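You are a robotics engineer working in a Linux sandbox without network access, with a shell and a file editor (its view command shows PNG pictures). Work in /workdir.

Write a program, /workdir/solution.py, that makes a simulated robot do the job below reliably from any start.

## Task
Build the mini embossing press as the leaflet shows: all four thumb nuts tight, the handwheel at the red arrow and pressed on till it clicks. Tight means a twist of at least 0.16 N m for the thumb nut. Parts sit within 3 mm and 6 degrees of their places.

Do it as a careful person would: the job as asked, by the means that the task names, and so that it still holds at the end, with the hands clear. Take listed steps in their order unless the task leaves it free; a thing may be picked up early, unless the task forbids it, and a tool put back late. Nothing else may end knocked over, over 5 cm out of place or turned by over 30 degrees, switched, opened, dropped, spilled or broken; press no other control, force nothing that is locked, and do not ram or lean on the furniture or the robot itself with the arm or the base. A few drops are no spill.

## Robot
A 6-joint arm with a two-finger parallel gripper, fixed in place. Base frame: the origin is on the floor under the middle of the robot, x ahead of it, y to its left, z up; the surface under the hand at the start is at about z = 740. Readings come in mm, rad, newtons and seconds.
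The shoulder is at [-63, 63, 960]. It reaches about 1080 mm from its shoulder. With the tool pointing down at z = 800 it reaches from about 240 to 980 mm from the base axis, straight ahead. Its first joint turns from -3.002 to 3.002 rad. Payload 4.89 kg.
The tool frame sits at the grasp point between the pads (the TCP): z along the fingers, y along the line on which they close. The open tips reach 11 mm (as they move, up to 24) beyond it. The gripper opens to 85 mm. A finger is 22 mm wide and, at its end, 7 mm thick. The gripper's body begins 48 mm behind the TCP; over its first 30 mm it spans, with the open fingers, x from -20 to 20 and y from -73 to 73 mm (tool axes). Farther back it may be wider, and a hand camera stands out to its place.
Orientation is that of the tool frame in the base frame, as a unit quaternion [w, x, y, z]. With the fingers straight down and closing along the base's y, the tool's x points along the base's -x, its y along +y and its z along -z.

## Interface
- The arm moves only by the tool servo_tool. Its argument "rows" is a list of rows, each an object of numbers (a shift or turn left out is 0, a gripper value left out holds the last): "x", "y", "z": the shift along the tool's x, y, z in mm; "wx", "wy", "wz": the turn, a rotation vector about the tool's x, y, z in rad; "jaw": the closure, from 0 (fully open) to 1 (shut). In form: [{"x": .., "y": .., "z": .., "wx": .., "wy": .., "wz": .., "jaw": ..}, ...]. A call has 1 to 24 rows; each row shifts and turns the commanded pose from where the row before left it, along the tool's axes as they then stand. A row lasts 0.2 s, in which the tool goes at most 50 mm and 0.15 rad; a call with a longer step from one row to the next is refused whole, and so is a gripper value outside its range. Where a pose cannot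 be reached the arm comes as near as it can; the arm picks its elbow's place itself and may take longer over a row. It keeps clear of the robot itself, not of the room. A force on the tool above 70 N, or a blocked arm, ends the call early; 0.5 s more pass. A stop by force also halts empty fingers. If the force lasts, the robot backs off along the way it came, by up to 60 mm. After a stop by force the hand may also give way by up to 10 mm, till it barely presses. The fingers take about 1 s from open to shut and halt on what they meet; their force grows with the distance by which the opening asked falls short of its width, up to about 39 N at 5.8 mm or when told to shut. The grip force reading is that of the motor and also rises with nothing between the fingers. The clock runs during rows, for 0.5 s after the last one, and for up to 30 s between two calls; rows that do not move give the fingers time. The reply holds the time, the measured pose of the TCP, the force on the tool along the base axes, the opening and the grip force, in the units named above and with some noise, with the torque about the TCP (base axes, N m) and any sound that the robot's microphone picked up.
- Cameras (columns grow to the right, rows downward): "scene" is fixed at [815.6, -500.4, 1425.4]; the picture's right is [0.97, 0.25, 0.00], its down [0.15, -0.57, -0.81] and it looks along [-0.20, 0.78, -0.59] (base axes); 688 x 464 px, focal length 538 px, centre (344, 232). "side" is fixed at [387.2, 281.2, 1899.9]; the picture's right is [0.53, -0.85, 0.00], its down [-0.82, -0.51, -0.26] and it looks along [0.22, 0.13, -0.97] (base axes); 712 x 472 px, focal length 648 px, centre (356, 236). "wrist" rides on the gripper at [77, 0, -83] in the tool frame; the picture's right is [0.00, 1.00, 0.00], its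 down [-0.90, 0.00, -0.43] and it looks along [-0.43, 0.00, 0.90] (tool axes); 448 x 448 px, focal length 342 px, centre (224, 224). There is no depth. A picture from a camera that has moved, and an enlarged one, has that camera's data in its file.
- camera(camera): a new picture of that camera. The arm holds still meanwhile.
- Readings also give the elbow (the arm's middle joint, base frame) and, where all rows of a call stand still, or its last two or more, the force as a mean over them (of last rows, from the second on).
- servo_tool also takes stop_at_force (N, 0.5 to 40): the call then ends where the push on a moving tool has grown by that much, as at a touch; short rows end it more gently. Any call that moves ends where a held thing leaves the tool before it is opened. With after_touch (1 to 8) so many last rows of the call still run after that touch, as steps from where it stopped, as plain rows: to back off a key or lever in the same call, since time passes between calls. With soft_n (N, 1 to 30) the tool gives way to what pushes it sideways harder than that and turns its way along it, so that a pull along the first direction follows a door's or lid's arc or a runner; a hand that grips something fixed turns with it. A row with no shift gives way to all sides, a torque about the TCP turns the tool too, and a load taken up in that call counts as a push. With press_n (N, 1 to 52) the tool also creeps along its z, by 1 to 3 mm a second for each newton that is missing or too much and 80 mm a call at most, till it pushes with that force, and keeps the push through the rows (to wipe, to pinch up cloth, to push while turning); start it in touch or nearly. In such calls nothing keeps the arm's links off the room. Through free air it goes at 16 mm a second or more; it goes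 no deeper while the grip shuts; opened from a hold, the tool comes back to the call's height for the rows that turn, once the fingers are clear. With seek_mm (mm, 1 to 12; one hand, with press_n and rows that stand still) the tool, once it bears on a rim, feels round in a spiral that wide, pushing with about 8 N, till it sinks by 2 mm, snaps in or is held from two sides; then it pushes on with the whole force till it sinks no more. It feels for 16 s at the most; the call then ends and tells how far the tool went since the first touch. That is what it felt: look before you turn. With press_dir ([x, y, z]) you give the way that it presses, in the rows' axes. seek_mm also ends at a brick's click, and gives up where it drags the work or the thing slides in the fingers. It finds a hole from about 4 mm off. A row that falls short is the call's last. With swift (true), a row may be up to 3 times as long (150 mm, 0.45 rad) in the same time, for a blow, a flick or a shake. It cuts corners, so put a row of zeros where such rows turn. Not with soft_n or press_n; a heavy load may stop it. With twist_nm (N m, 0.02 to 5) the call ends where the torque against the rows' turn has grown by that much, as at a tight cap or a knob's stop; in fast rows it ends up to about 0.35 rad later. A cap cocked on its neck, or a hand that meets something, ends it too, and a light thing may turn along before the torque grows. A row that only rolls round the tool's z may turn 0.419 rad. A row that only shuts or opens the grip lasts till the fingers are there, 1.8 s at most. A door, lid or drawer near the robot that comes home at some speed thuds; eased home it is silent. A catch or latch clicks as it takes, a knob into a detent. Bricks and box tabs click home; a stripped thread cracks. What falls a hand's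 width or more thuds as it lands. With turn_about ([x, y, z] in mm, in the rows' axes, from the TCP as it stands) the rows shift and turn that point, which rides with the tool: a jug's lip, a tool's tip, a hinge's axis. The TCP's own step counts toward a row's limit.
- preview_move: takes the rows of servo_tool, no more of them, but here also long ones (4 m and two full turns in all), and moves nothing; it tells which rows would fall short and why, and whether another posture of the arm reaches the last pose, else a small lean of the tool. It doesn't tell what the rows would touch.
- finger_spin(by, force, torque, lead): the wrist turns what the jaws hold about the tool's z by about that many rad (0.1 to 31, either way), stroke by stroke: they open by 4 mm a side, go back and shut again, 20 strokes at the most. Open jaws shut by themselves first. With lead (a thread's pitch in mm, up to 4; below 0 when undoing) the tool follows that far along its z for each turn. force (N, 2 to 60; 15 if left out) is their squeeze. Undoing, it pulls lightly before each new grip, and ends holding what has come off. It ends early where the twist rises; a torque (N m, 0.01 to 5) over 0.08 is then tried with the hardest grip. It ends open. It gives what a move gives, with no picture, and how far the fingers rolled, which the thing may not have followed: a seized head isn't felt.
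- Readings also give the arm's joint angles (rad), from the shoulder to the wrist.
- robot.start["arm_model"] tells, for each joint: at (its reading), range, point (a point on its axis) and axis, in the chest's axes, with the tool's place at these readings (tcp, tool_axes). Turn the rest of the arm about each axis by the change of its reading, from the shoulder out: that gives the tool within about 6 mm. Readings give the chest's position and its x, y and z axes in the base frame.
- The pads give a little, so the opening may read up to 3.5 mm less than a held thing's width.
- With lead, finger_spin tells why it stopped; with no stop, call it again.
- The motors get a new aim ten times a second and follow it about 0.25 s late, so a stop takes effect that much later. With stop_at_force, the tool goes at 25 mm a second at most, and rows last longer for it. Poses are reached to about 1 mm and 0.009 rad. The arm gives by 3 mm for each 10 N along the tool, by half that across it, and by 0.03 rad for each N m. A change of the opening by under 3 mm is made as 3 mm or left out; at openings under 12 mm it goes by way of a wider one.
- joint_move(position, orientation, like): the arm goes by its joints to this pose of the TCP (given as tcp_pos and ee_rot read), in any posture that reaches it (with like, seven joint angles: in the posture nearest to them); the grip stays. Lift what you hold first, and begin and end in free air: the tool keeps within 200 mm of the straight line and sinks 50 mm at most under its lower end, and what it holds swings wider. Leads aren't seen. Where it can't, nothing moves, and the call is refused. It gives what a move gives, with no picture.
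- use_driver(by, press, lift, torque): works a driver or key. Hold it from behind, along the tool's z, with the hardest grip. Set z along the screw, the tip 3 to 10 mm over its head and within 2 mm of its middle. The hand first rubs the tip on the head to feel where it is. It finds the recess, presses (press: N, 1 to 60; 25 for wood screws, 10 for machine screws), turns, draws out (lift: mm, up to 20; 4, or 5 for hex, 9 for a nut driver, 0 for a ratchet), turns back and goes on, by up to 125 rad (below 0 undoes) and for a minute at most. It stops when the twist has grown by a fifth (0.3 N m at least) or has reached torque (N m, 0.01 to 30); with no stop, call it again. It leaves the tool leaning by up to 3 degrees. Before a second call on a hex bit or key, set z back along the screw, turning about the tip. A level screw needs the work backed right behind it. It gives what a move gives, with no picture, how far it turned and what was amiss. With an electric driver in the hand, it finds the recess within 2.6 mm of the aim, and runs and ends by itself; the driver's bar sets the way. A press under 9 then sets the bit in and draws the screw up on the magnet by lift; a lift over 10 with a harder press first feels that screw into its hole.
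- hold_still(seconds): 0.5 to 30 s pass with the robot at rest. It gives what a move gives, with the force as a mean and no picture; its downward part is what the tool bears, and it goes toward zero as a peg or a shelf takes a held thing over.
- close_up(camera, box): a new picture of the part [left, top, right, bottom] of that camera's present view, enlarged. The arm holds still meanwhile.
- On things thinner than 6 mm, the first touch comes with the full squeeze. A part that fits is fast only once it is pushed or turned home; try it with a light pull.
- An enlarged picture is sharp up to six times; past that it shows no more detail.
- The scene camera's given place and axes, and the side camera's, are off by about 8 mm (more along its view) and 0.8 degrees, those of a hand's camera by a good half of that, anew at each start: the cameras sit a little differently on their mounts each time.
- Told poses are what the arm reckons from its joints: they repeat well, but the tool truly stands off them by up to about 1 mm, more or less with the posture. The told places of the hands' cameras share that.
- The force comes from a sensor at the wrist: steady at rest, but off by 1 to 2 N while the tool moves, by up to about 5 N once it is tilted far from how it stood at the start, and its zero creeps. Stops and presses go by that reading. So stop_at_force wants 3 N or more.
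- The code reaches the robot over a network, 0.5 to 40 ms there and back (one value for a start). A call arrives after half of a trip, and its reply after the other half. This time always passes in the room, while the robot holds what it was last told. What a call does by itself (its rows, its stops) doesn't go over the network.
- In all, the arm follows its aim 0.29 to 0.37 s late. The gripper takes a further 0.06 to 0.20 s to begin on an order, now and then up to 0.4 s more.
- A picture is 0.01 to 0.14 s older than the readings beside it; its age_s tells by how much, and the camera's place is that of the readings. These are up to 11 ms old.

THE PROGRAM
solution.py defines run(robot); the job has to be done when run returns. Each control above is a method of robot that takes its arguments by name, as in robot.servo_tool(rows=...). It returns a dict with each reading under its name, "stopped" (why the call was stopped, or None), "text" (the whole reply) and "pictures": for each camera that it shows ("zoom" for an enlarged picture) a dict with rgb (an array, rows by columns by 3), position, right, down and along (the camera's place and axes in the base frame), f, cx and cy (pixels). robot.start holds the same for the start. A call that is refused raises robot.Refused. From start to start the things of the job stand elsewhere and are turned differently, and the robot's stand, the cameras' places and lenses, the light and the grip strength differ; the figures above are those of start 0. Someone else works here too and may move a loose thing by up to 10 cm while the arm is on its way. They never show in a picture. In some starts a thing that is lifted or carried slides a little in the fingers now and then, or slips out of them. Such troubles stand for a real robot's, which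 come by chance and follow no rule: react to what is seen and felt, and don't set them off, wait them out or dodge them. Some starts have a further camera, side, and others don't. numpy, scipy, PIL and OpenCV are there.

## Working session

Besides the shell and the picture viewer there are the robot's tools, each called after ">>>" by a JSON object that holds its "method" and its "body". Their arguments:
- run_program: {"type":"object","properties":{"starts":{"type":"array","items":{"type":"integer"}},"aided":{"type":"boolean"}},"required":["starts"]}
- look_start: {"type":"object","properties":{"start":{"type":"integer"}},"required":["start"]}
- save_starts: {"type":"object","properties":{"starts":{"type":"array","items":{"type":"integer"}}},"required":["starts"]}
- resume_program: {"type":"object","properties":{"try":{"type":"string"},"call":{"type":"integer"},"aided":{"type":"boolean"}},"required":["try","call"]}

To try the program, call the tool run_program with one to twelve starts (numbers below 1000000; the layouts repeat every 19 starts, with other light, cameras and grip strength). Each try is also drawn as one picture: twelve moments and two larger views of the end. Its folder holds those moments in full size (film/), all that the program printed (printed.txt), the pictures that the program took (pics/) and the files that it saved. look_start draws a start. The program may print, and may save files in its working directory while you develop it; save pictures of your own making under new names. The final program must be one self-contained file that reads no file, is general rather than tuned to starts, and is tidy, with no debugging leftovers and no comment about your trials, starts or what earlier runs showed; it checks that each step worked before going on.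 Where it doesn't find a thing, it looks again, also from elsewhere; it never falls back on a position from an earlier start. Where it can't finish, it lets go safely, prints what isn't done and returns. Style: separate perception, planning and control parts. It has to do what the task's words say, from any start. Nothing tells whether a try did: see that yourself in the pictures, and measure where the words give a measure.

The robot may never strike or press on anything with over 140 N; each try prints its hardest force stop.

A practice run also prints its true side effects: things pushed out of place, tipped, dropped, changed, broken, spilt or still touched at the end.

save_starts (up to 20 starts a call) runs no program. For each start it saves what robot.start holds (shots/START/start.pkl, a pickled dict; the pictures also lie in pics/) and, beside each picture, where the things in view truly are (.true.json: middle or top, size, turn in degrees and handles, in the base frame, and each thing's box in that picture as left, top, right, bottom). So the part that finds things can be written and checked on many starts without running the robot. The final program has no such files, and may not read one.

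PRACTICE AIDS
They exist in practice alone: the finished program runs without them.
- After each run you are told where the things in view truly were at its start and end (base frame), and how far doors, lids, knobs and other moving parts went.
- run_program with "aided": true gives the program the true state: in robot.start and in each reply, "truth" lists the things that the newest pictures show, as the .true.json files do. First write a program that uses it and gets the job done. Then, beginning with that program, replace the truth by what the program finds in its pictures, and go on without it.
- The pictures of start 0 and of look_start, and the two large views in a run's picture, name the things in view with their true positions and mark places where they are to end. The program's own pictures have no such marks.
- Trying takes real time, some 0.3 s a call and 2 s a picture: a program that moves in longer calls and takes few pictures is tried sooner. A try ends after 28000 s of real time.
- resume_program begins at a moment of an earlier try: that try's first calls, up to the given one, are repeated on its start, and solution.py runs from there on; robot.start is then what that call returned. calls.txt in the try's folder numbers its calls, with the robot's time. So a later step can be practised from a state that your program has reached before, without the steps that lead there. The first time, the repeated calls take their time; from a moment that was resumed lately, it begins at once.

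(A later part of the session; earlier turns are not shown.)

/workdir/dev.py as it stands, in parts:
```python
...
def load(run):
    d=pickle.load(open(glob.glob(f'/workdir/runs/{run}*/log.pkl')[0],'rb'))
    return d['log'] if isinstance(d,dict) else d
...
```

```bash
cd /workdir; sed -n '/^# Control/,$p' solution.py | sed -n 1,460p
```

```text
# Control
# ======================================================================================

class Arm:
    """Moves the tool and the fingers, and keeps track of the commanded pose."""

    def __init__(self, robot):
        self.robot, self.reading = robot, robot.start
        self.aim, self.doubt = self.pose, 1.0
        self.clicked = False

    @property
    def pose(self):
        w, x, y, z = self.reading["ee_rot"]
        return frame(Rotation.from_quat([x, y, z, w]).as_matrix(), self.reading["tcp_pos"])

    @property
    def width(self):
        return self.reading["width"]

    @property
    def force(self):
        return np.array(self.reading.get("mean force", self.reading["wrist_force"]))

    def order(self, control, **arguments):
        """Calls one of the robot's controls; tells whether that ran to its end."""
        try:
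            self.reading = reply = control(**arguments)
        except self.robot.Refused as refusal:
            self.aim = self.pose
            raise Setback(f"a move was refused ({refusal})") from refusal
        sounds = [line for line in reply["text"].splitlines() if line.startswith("heard")]
        self.clicked |= any("snap" in sound or "click" in sound for sound in sounds)
        if reply["stopped"] or "out of reach" in reply["text"]:
            self.aim, self.doubt = self.pose, 0.6
            if "left the tool" in str(reply["stopped"]):
                raise Setback("the part slipped out of the fingers")
            return False
        return True

    def follow(self, poses, settle=2, **options):
        """Runs through the poses, one row each, and settles there; tells whether it got to the last."""
        poses = list(poses) + [poses[-1]] * settle
        for first in range(0, len(poses), 24):
            rows = []
            for pose in poses[first:first + 24]:
                step = inv(self.aim) @ pose
                rows.append(dict(zip(("x", "y", "z", "wx", "wy", "wz"),
                                     map(float, np.r_[step[:3, 3], np.radians(turn_of(step))]))))
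                self.aim, self.doubt = pose, self.doubt + 0.005 * norm(step[:3, 3])
            if not self.order(self.robot.servo_tool, rows=rows, **options):
                return False
        return True

    def trust_reading(self):
        """In free air: blends the measured pose into the tracked command."""
        gain = self.doubt ** 2 / (self.doubt ** 2 + 0.3 ** 2)
        self.aim = frame(self.aim[:3, :3] if self.doubt < 0.8 else self.pose[:3, :3],
                         self.aim[:3, 3] + gain * (self.pose[:3, 3] - self.aim[:3, 3]))
        self.doubt = max(0.15, self.doubt * np.sqrt(1 - gain))

    def line(self, goal, stride=25.0, **options):
        """Goes straight to the goal in rows of about that stride."""
        step = step_between(self.aim, goal)
        count = int(max(1, norm(step[:3]) / stride, np.ceil(norm(step[3:]) / 8)))
        return self.follow([nudged(self.aim, step * (k + 1) / count) for k in range(count)], **options)

    def press(self, way, force, seek=None):
        """Pushes along the way with that force; with a seek width it also feels round for the hole."""
        options = {"seek_mm": seek} if seek else {}
        self.order(self.robot.servo_tool, rows=[{}] * (2 if seek else 10), press_n=float(force),
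                   press_dir=(way @ self.aim[:3, :3]).tolist(), **options)
        self.aim, self.doubt = self.pose, 0.6

    def grip(self, width):
        """Sets the opening; a width of zero grips with the full force."""
        self.order(self.robot.servo_tool, rows=[{"jaw": float(np.clip(1 - width / FULL_OPENING, 0, 1))}])

    def spin(self, **options):
        self.order(self.robot.finger_spin, **options)
        self.aim, self.doubt = self.pose, 0.6


class Eyes:
    """Takes pictures with the hand's camera."""

    def __init__(self, robot, arm):
        self.robot, self.arm = robot, arm
        self.first = robot.start["pictures"]["wrist"]
        self.mount = inv(arm.pose) @ camera_pose(self.first)
        self.calibration = Calibration()

    def view(self, picture, load=None):
        return View(picture, self.calibration, camera_pose(picture) @ inv(self.mount), self.arm.width, load)

    def look(self, past=None):
        """A new view, if need be past a part in the fingers."""
        return self.view(self.robot.camera(camera="wrist")["pictures"]["wrist"], past)

    def look_closely(self, centre, radius):
        """An enlarged view of the ball around the centre."""
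        local = apply(inv(self.arm.pose @ self.mount @ self.calibration.error), centre)
        size, focal = len(self.first["rgb"]), self.first["f"]
        half = np.clip(focal * radius / local[2], size / 12, size / 2)
        middle = np.clip(local[:2] / local[2] * focal + size / 2, half, size - half)
        box = [int(edge) for edge in (*(middle - half), *(middle + half))]
        return self.view(self.robot.close_up(camera="wrist", box=box)["pictures"]["zoom"])

    def overview(self):
        """The views of the fixed cameras at the start."""
        pictures = [picture for name, picture in self.robot.start["pictures"].items() if name != "wrist"]
        return [View(picture, Calibration(cast=colour_cast([picture]))) for picture in pictures]


class Builder:
    """The skills of the job: going places, looking, picking, fitting and letting go."""

    def __init__(self, robot):
        self.arm, self.world = Arm(robot), World()
        self.eyes = Eyes(robot, self.arm)
        self.planner = Planner(Kinematics(robot.start), self.world, self.eyes.mount)
        self.load, self.grasp, self.released = None, None, None
        self.searches = 0

    def go(self, goal, stride=45.0):
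        way = self.arm.aim, goal, self.arm.width, self.load
        legs = self.planner.route(*way) or self.planner.detour(*way)
        if not legs:
            raise Setback("there is no free route")
        for leg in legs:
            if not self.arm.follow(self.planner.leg(*leg, stride), 2 * (leg is legs[-1])):
                raise Setback("the arm was stopped on its way")
        self.arm.trust_reading()

    def open_hand(self):
        if self.load is None and self.arm.width < FULL_OPENING - 3:
            self.arm.grip(FULL_OPENING)

    def views_from(self, tools, look=None):
        """The views from those of the poses that the arm gets to."""
        views = []
        self.open_hand()
        for tool in tools:
            try:
                self.go(tool)
            except Setback:
                if self.load and not self.holds():
                    raise
            else:
                views.append(look() if look else self.eyes.look(self.load))
        return views

    def views_of(self, centre, distance, count, apart=26):
        opening = self.arm.width if self.load else FULL_OPENING
        for farther in (0, 110, -50):
            tools = self.planner.viewpoints(centre, distance + farther, self.arm.aim, count, opening, self.load, apart)
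            if tools:
                return self.views_from(tools)
        return []

    # Getting to know the table

    def survey(self, shift=0.0):
        views = self.views_from(self.planner.survey(shift))
        if len(views) < 3:
            raise Setback("too few views of the table")
        return views

    def calibrate(self):
        """Measures the hand camera's mounting, the base's pose and the table's height."""
        press, sightings = self.world.press, []
        for tool in self.planner.calibration():
            for view in self.views_from([tool], lambda: self.eyes.look_closely(apply(press.pose, 50 * Z), 135)):
                spread = 1.0 if len(sightings) < 5 else 0.4
                fit = locate(press, [view], [], spread * np.array([8, 8, 8, 1, 1, 2]))
                fit = refine(press.shape, fit.pose, [view], np.diag([9.0, 9, 9, 3, 3, 3]), reaches=(1.0, 0.7, 0.7))
                if fit.support > 0.6:
                    sightings.append((view, inv(view.pose) @ fit.pose, fit.covariance))
                    press.pose = calibrate(sightings, self.eyes.calibration)
        if len(sightings) < 6:
            raise Setback("the base was not seen well enough")
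        press.pose = turned_to_mark(press, [view for view, _, _ in sightings])

    def explore(self, shift):
        """Maps the table, calibrates the camera on the base, and finds the parts."""
        world = self.world
        world.site = Site(self.eyes.overview(), [], TABLE_HEIGHT)
        world.site.admit(self.arm.pose[:3, 3])
        views = self.survey(shift)
        self.eyes.calibration.cast = colour_cast([{"rgb": view.rgb} for view in views])
        world.site = Site(views, [], TABLE_HEIGHT)
        if not world.find_press(views, *world.site.extent):
            raise Setback("the base is not in sight")
        self.calibrate()
        world.site = Site(views, world.things, world.press.pose[2, 3])
        world.update(views, *world.site.extent)
        if world.missing():
            views += self.survey(shift + 8)
            world.update(views, *world.site.extent)
        world.site = Site(views, world.things, world.site.level)

    def inspect(self, centre, reach=130, distance=235, count=2, doubted=()):
        """Looks at a place from several sides and updates what is known there."""
        views = self.views_of(centre, distance, count)
        if views:
            self.world.update(views, centre, reach, doubted)
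        return views

    def inspect_press(self, count=2):
        views = self.inspect(self.world.press.centre, 220, 330, count)
        if self.world.press_lost:
            raise Setback("the press is not where it was", self.world.press.centre)
        return views

    def falling_line(self, kind):
        """The poses through which the part that was last in the fingers would have sunk, if it is of this kind."""
        if self.released is None or self.released.kind is not kind:
            return []
        height = apply(self.released.pose, kind.shape.hull)[:, 2].min() - self.world.site.level
        sunk = (Thing(kind, shifted(self.released.pose, -drop * Z)) for drop in np.arange(0, max(height, 1), 12))
        return list(filter(self.world.rests, sunk))[:4]

    def seek(self, place):
        """Looks for missing parts: around the place, all over the table, and then on the press and on other parts."""
        world = self.world
        self.searches += 1
        if place is not None:
            self.inspect(place, 260, 380, 3)
        if world.missing() or world.press_lost:
            views = self.survey(5.0 * (self.searches % 3 - 1))
            world.update(views, *world.site.extent, doubted=world.loose)
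            world.site = Site(views, world.things, world.site.level)
        for centre in (world.press.centre, place):
            if world.missing() and centre is not None:
                views = self.views_of(centre, 300 + 40 * (self.searches % 3), 3, apart=35)
                for kind in world.missing():
                    world.add_astray(kind, views, centre, 170, self.falling_line(kind))

    # Picking

    def recheck(self, thing):
        """Makes sure from close by that the thing is still where it was."""
        view = self.eyes.look()
        fit = locate(thing, [view], self.world.things, doubt_of(thing, 1.5, 5))
        moved = step_between(thing.pose, fit.pose)
        if fit.support < 0.4 or norm(moved[:3]) > 4:
            self.world.loose = self.planner.others(thing, self.world.press)
            raise Setback(f"the {thing.kind.name} is not where it was", thing.centre)
        thing.pose = spun_towards(fit.pose, X, thing.pose) if thing.kind.axis is X else fit.pose

    def pick(self, pick):
        arm, thing, way = self.arm, pick.thing, way_out(pick.tool)
        arm.grip(pick.opening)
        self.go(shifted(pick.tool, 55 * way))
        try:
            self.recheck(thing)
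            if not arm.line(pick.tool, 4.5, stop_at_force=5):
                raise Setback(f"the fingers met something on the way to the {thing.kind.name}")
            self.recheck(thing)
            arm.grip(0)
            if not -4 < arm.width - pick.grasp.width < 1.5:
                arm.grip(pick.opening)
                raise Setback(f"the {thing.kind.name} is not between the pads")
        except Setback:
            self.world.blocked.append(pick.tool)
            arm.line(shifted(arm.aim, 55 * way))
            raise
        self.grasp, self.load = pick.grasp, Thing(thing.kind, pick.grasp.hold, thing.shape)
        self.world.loose = self.planner.others(thing, self.world.press)
        if thing.kind is not BASE:
            self.lift(way)
            self.measure_load(self.eyes.look())

    def lift(self, way):
        """Raises the part just gripped till it hangs free, off the posts too; lets go of it if it is caught."""
        arm, load = self.arm, self.load
        free = arm.line(shifted(arm.aim, 8 * way), 2.5, settle=0, stop_at_force=14)
        free = free and arm.line(shifted(arm.aim, 32 * way), 10)
        for _ in range(6):
            if free and self.planner.room_for(apply(arm.aim @ load.pose, load.shape.skin), [self.world.press]) < 5:
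                free = arm.line(shifted(arm.aim, 20 * Z), 4, stop_at_force=14)
        if not free:
            self.let_go(way, 4)
            raise Setback(f"the {load.kind.name} is caught", self.released.centre)

    def holds(self):
        return self.load is not None and self.arm.width > self.grasp.width - 5

    def measure_load(self, view):
        """Finds how the part lies in the fingers now; it may slide and swing between the pads."""
        load, kind = self.load, self.load.kind
        if not self.holds():
            raise Setback(f"the {kind.name} is no longer in the fingers")
        doubts = (1.5, 0.5, 1.5, 1, 3, 1), (5, 0.7, 5, 1.5, 10, 1.5), (8, 1, 8, 4, 25, 4)
        held = Thing(kind, view.tool @ load.pose, load.shape)
        fit = relocate(held, [view], self.world.things, doubts, view.tool[:3, :3])
        hold = inv(view.tool) @ fit.pose
        hold = hold if kind.axis is None else spun_towards(hold, kind.axis, load.pose)
        if fit.support > 0.55:
            load.pose = hold

    # Putting down

    def unload(self):
        """Notes that the part is no longer in the fingers, and where it left them."""
        if self.load:
            self.load, self.released = None, Thing(self.load.kind, self.arm.pose @ self.load.pose)

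    def let_go(self, way, gap):
        self.unload()
        self.arm.grip(min(self.grasp.width + 2 * gap, FULL_OPENING))
        self.arm.line(shifted(self.arm.aim, 16 * way), 4, settle=0)
        self.arm.line(shifted(self.arm.aim, 40 * way), 14)

    def put_down(self, pose):
        """Sets the held part on the table at that pose."""
        arm, load = self.arm, self.load
        self.go(shifted(pose, 30 * Z) @ inv(load.pose), 30)
        self.measure_load(self.eyes.look())
        tool = pose @ inv(load.pose)
        arm.line(shifted(tool, 10 * Z), 5)
        arm.line(shifted(tool, -10 * Z), 1.3, stop_at_force=3.5)
        self.world.loose.append(Thing(load.kind, arm.pose @ load.pose))
        self.let_go(way_out(tool), 5)

    def set_aside(self):
        """Puts the held part on open ground, as nearly upright as its place in the fingers allows."""
        planner, things = self.planner, self.world.things
        self.measure_load(self.eyes.look())
        held, grasp = Thing(self.load.kind, self.arm.pose @ self.load.pose), Grasp(self.load.pose, self.grasp.width)
        spots = planner.spots(held.shape, held.centre, things)[:25]
        for _, up in planner.ups_of(held)[1]:
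            pose = planner.putting_down(held, grasp, up, spots, things, 0)
            if pose is not None:
                return self.put_down(pose)
        raise Setback(f"there is no place to put the {held.kind.name} down")

    def put_down_here(self):
        """Lowers the held part till it bears on something, and lets go."""
        arm = self.arm
        arm.line(shifted(arm.aim, (self.world.site.level - arm.aim[2, 3]) * Z), 2.5, stop_at_force=4)
        self.let_go(way_out(arm.aim), 5)

    def move_press(self, plan):
        """Lifts the base just clear of all around it and sets it down in its new place."""
        arm, world, press = self.arm, self.world, self.world.press
        self.pick(plan.pick)
        start, end = arm.aim, plan.goal @ inv(self.load.pose)
        for lift in (7, 18, 50, 85, 120):
            legs = [shifted(start, lift * Z), shifted(end, lift * Z)]
            if self.planner.clearance(self.planner.leg(*legs, 10), arm.width, world.loose, self.load, 0) > 5:
                break
        try:
            arm.line(legs[0], 3)
            poses = [legs[0]] + self.planner.leg(*legs, 10)
            arm.follow([nudged(a, step_between(a, b) * t) for a, b in zip(poses, poses[1:]) for t in (0.5, 1)])
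            arm.line(shifted(end, 5 * Z), 5)
            arm.line(shifted(end, -8 * Z), 1.3, stop_at_force=15)
        finally:
            moved = step_between(press.pose, arm.pose @ self.load.pose)
            press.pose = nudged(press.pose, moved * [1, 1, 0, 0, 0, 1])
            self.let_go(way_out(end), 6)

    # Pushing

    def push(self, stroke):
        arm = self.arm
        self.open_hand()
        self.go(shifted(stroke.start, 40 * Z))
        arm.grip(0)
        if arm.line(stroke.start, 4.5, stop_at_force=5):
            arm.line(shifted(stroke.start, stroke.run), 2.5, stop_at_force=7)
            arm.line(shifted(arm.aim, -8 * unit(stroke.run)), 4, settle=0)
        arm.line(shifted(arm.aim, 50 * Z), 8, stop_at_force=14)

    # Fitting

    def align(self, goal, doubts):
        """From one picture of both the held part and the press: the tool pose that has the part at its goal."""
        view, press, load = self.eyes.look(), self.world.press, self.load
        self.measure_load(view)
        things = self.world.loose + [Thing(load.kind, view.tool @ load.pose)]
        fit = relocate(press, [view], things, [doubt_of(press, shift, 2 * shift) for shift in doubts])
        if fit.length > 100:
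            if fit.support < 0.42:
                raise Setback("the press is not where it was")
            press.pose = frame(about(Z, heading_of(fit.pose[:, 0])), fit.pose[:3, 3])
        if self.planner.room_to_fit(load.kind, Grasp(load.pose, self.grasp.width), goal, [], press, 0.3) <= 0:
            raise Setback(f"the {load.kind.name} has shifted too far in the fingers")
        return press.pose @ goal @ inv(load.pose)

    def slide(self, tool, way, seat):
        """Goes along the way, slowly where the part may catch, till a push or the seat stops it."""
        distances = [(self.arm.aim[:3, 3] - tool[:3, 3]) @ way]
        while distances[-1] > seat.let_go - seat.beyond + 0.6:
            distances.append(distances[-1] - (3.0 if seat.let_go + 7 < distances[-1] < seat.meets - 17 else 1.25))
        if distances[1:]:
            self.arm.follow([shifted(tool, distance * way) for distance in distances[1:]], stop_at_force=6)

    def approach(self, goal, way):
        """Brings the held part in line with its goal, short of touching; returns the tool's pose at the goal."""
        arm, (first, last) = self.arm, self.load.kind.seat.looks
        self.go(shifted(self.world.press.pose @ goal @ inv(self.load.pose), first * way), 32)
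        tool = self.align(goal, (0.6, 3, 8))
        arm.line(shifted(tool, first * way), 7, settle=0)
        for _ in range(3):
            if not arm.line(shifted(tool, last * way), 4.5, stop_at_force=8):
                arm.line(shifted(arm.aim, 25 * way), 5)
                raise Setback("something is in the way on the press")
            arm.trust_reading()
            before, tool = tool, self.align(goal, (0.3, 3))
            if norm(step_between(before, tool)) < 1.5:
                break
        return tool

    def insert(self, tool, way, unloaded):
        """Slides the held part home, feeling for the way in wherever it catches."""
        arm, seat = self.arm, self.load.kind.seat
        for seek in (2, 2, 3, 4, None):
            self.slide(tool, way, seat)
            if (arm.pose[:3, 3] - tool[:3, 3]) @ way > seat.let_go + 2.5:
                before = self.load.pose
                self.measure_load(self.eyes.look())
                tool = shifted(tool, tool[:3, :3] @ (before - self.load.pose)[:3, 3] @ way * way)
            distance = (arm.pose[:3, 3] - tool[:3, 3]) @ way
            if distance < seat.let_go + 2.5:
                return
            if seek:
                arm.press(-way, np.clip(unloaded + 6, 2, 12), seek)
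                tool = shifted(arm.aim, (tool[:3, 3] - arm.aim[:3, 3]) @ way * way)
        arm.line(shifted(arm.aim, (seat.looks[0] - distance) * way), 3)
        raise Setback(f"the {self.load.kind.name} does not go on")

    def click_home(self, way, unloaded):
        """Presses the wheel on till it clicks, with less force than would push the press away."""
        arm = self.arm
        for force in (8, 12, 15):
            if not arm.clicked:
                arm.press(-way, unloaded + force)
        if not arm.clicked and arm.line(shifted(arm.aim, WHEEL.seat.looks[1] * way), 2, stop_at_force=12):
            raise Setback("the handwheel does not click")

    def tighten(self, seated):
        """Runs the nut down, from the top of its post to the seated place, till it is tight."""
        arm, rolled = self.arm, 0.0
        self.unload()
        arm.grip(self.grasp.width + 10)
        for _ in range(5):
            tips = max(NUT.seat.let_go - 1.8 - rolled * THREAD_PITCH / (2 * np.pi), -2)
            place = seated + (tips + tip_reach(self.grasp.width)) * Z
            centred = frame(pointing_down(heading_of(-arm.aim[:, 0])), place)
            arm.trust_reading()
            arm.follow([shifted(centred, 1.5 * Z)] * 2 + [centred])
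            arm.spin(by=15, force=15, torque=NUT_TORQUE, lead=THREAD_PITCH)
            rolled += arm.reading["fingers rolled"]
            if "twist" in str(arm.reading["stopped"]):
                return
        self.let_go(Z, 7)
        raise Setback("the thumb nut does not get tight", seated)
```

```bash
cd /workdir; sed -n '/^# Control/,$p' solution.py | sed -n '460,$p'
```

```text
    def sits(self, kind, goal, views):
        """Whether the views show a part sitting at its goal; if so it is noted as fitted."""
        world, way = self.world, kind.seat.way
        if not views:
            return False
        built = Thing(BASE, world.press.pose, world.press.shape.carrying(kind.shape, goal))
        built.pose = locate(built, views, world.loose, doubt_of(built, 1.5, 2)).pose
        part = Thing(kind, built.pose @ goal)
        doubts = [(spread,) * 5 + (8 if kind is NUT else spread,) for spread in (1.5, 4)]
        fit = relocate(part, views, world.loose + [Thing(BASE, built.pose, world.press.shape)], doubts)
        pose = inv(built.pose) @ fit.pose
        miss = step_between(goal, pose if kind.axis is None else spun_towards(pose, kind.axis, goal))
        if fit.support < 0.45 or norm(miss[:3]) > 2.8 or abs(miss[:3] @ way) > 1.8 or norm(miss[3:]) > 4:
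            return False
        world.press.pose = built.pose
        world.fit_on(kind, nudged(pose, -0.7 * miss))
        return True

    def has_dropped_home(self, thing):
        """Whether a part that needs no more than its weight lies in its place already; if so it is noted as fitted."""
        world, kind = self.world, thing.kind
        for goal in self.planner.goals(kind) if kind not in (NUT, WHEEL) else ():
            pose = inv(world.press.pose) @ thing.pose
            miss = step_between(goal, pose if kind.axis is None else spun_towards(pose, kind.axis, goal))
            if norm(miss[:3]) < 6 and norm(miss[3:]) < 8:
                world.loose.remove(thing)
                if self.sits(kind, goal, self.views_of(thing.centre, 240, 3)):
                    return True
                world.loose.append(thing)
                break
        return False

    def fit(self, goal):
        """Takes the held part to its goal on the press, makes it fast, lets go and checks how it sits."""
        arm, press, kind = self.arm, self.world.press, self.load.kind
        way = press.pose[:3, :3] @ kind.seat.way
        tool = self.approach(goal, way)
        place, unloaded, arm.clicked = apply(press.pose, goal[:3, 3]), arm.force @ way, False
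        self.insert(tool, way, unloaded)
        if kind is NUT:
            self.tighten(place)
        elif kind is WHEEL:
            self.click_home(way, unloaded)
        self.let_go(way, 7 if kind is NUT else 3.5)
        if not (self.sits(kind, goal, [self.eyes.look()]) or self.sits(kind, goal, self.views_of(place, 240, 3))):
            raise Setback(f"the {kind.name} does not sit as it should", place)

    def withdraw(self):
        """Raises the hand well clear of everything."""
        top = self.planner.raised(self.arm.aim, self.world.site.level + 260)
        if top is not None:
            self.go(top, 30)


# ======================================================================================
# The job
# ======================================================================================

def as_setback(error):
    """A reckoning that fails on odd pictures is a setback like any other: new pictures may mend it."""
    return error if isinstance(error, Setback) else Setback(f"a reckoning failed ({error!r})")


def get_ready(builder):
    for shift in (0.0, 8.0, -5.0):
        try:
            return builder.explore(shift)
        except Exception as error:
            print(f"Looking again: {as_setback(error)}.")
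    raise Setback("the table could not be made out")


def shift_press(builder):
    """Turns and shifts the base to where the hand can do all the work on it; tells whether it now stands so."""
    world, planner = builder.world, builder.planner
    builder.inspect_press()
    if planner.suits_well(world.press.pose):
        return True
    plan = planner.press_move()
    if plan is None:
        raise Setback("there is no better place for the base")
    builder.move_press(plan)
    builder.inspect_press()
    return planner.suits(world.press.pose)


def look_again(builder, thing, thorough=False):
    """The thing as it is seen from close by."""
    def matches():
        return sorted((other for other in world.loose if other.kind is thing.kind and norm(other.centre - centre) < 40),
                      key=lambda other: norm(other.centre - centre))

    world, centre = builder.world, thing.centre
    views = builder.inspect(centre, count=2 + thorough, doubted=[thing])
    if views and (thorough or not matches()):
        hints = matches()[:1]
        world.loose = [other for other in world.loose if other not in hints]
        world.add_astray(thing.kind, views, centre, thing.shape.radius + 25, hints + [thing])
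    if not matches():
        raise Setback(f"the {thing.kind.name} is not where it was", centre)
    return matches()[0]


def advance(builder, kind, setbacks):
    """Makes one move towards fitting the parts of this kind; tells whether another kind is due now."""
    world, planner = builder.world, builder.planner
    if world.due() is not kind:
        return True
    if world.press_lost:
        builder.inspect_press()
    candidates = sorted((thing for thing in world.loose if thing.kind is kind),
                        key=lambda thing: norm(thing.centre - world.press.centre))
    if not candidates:
        raise Setback(f"no {kind.name} is in sight")
    thing = look_again(builder, candidates[setbacks // 3 % len(candidates)], setbacks % 3 == 2)
    if builder.has_dropped_home(thing):
        return world.due() is not kind
    plan = planner.plan(thing)
    if plan and plan.pick.thing is not thing:
        plan = planner.indirect(planner.picks(look_again(builder, plan.pick.thing)), thing.centre)
    if plan is None:
        strokes = planner.shoves(thing) if setbacks else []
        if strokes:
            builder.push(strokes[setbacks // 2 % len(strokes)])
        raise Setback(f"the {kind.name} cannot be taken as it lies", thing.centre)
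    builder.pick(plan.pick)
    if plan.fitted:
        builder.fit(plan.goal)
    else:
        builder.put_down(plan.goal)
    return world.due() is not kind


def review(builder):
    """A falling part may cock a feed table or knock a roller out; such a part counts as loose again."""
    for part, pose in builder.world.unseated(builder.inspect_press(3)):
        builder.world.loosen(part, pose)
        if not builder.has_dropped_home(builder.world.loose[-1]):
            print(f"The {part.kind.name} has left its seat.")
    return True


def recover(builder, setback):
    """Frees the hand, finds whatever has gone astray, and checks that the press has taken no harm."""
    world, carried = builder.world, builder.load is not None
    if builder.holds():
        builder.inspect(world.press.centre, 240, 380, 3)
        builder.set_aside()
    else:
        builder.unload()
        builder.seek(np.r_[builder.arm.pose[:2, 3], world.site.level] if carried else setback.place)
    if carried and any(part.kind in COVERS for part in world.fitted) and world.lacking(PLATE):
        review(builder)


def persist(builder, step, tries):
    """Repeats a step, recovering from its setbacks, till it reports success, keeps failing or has used its tries."""
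    setbacks, pending = [], None
    for _ in range(tries):
        try:
            if pending:
                recover(builder, pending)
            pending = None
            if step(len(setbacks)):
                return True
            setbacks.clear()
        except Exception as error:
            pending = as_setback(error)
            print(f"Setback: {pending}.")
            setbacks.append(str(pending))
            if setbacks.count(str(pending)) > 5:
                break
    return False


def fit_all(builder, kind):
    """Puts the base where the hand can work on it, if it is not there, and fits the parts of this kind."""
    world, planner = builder.world, builder.planner
    suits = planner.suits if world.fitted else planner.suits_well
    if not suits(world.press.pose) and planner.press_picks():
        persist(builder, lambda _: shift_press(builder), 4)
    if not persist(builder, lambda setbacks: advance(builder, kind, setbacks), 30):
        raise Setback(f"the {kind.name} could not be fitted")


def build(builder):
    get_ready(builder)
    for _ in range(2 * len(ORDER)):
        if builder.world.due():
            fit_all(builder, builder.world.due())
    persist(builder, lambda _: review(builder), 3)


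def leave(builder):
    """Ends with empty fingers and the hand clear of everything."""
    for action in (builder.set_aside, builder.put_down_here, builder.withdraw):
        try:
            if builder.holds() or action == builder.withdraw:
                action()
        except Exception as error:
            print(f"On leaving: {as_setback(error)}.")


def run(robot):
    builder = Builder(robot)
    try:
        build(builder)
    except Exception as error:
        print(f"Stopped: {as_setback(error)}.")
    if builder.world.site:
        leave(builder)
    undone = [f"{builder.world.lacking(kind)} x {kind.name}" for kind in ORDER if builder.world.lacking(kind)]
    print("Not fitted: " + ", ".join(undone) + "." if undone else "The press is built.")
```

```bash
cd /workdir; cat t81.py; python - <<'E'
import pickle,glob,collections,re
c=collections.Counter()
for d in sorted(glob.glob('runs/03[5-9]_*')):
    try: log=pickle.load(open(d+'/log.pkl','rb'))['log']
    except Exception as e: continue
    for e in log:
        s=str(e)[:0]
        r=[x for x in (e if isinstance(e,(list,tuple)) else e.values()) if isinstance(x,dict) and 'fingers rolled' in x]
        for x in r:
            c[re.sub(r'\s+',' ',str(x['stopped']))]+=1
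for k,v in c.most_common(20): print(v,k)
E
```

```text
import pickle,glob,sys,re,numpy as np
first=True
for d in sorted(glob.glob(f'runs/{sys.argv[1]}*')):
    log=pickle.load(open(d+'/log.pkl','rb'))['log']
    out=[]
    for n,kw,r in log:
        if n=='finger_spin' and r['stopped']:
            if first: print(r['text'][:900]); first=False
            out.append((re.findall(r'[\d.]+ N m',str(r['stopped'])+r['text'])[:2],round(r['fingers rolled'],1)))
    heard={l for n,kw,r in log for l in r.get('text','').splitlines() if l.startswith('heard')}
    print(d[-8:],out,heard)
264 None
132 the twist at the wrist rose to the torque asked for
```

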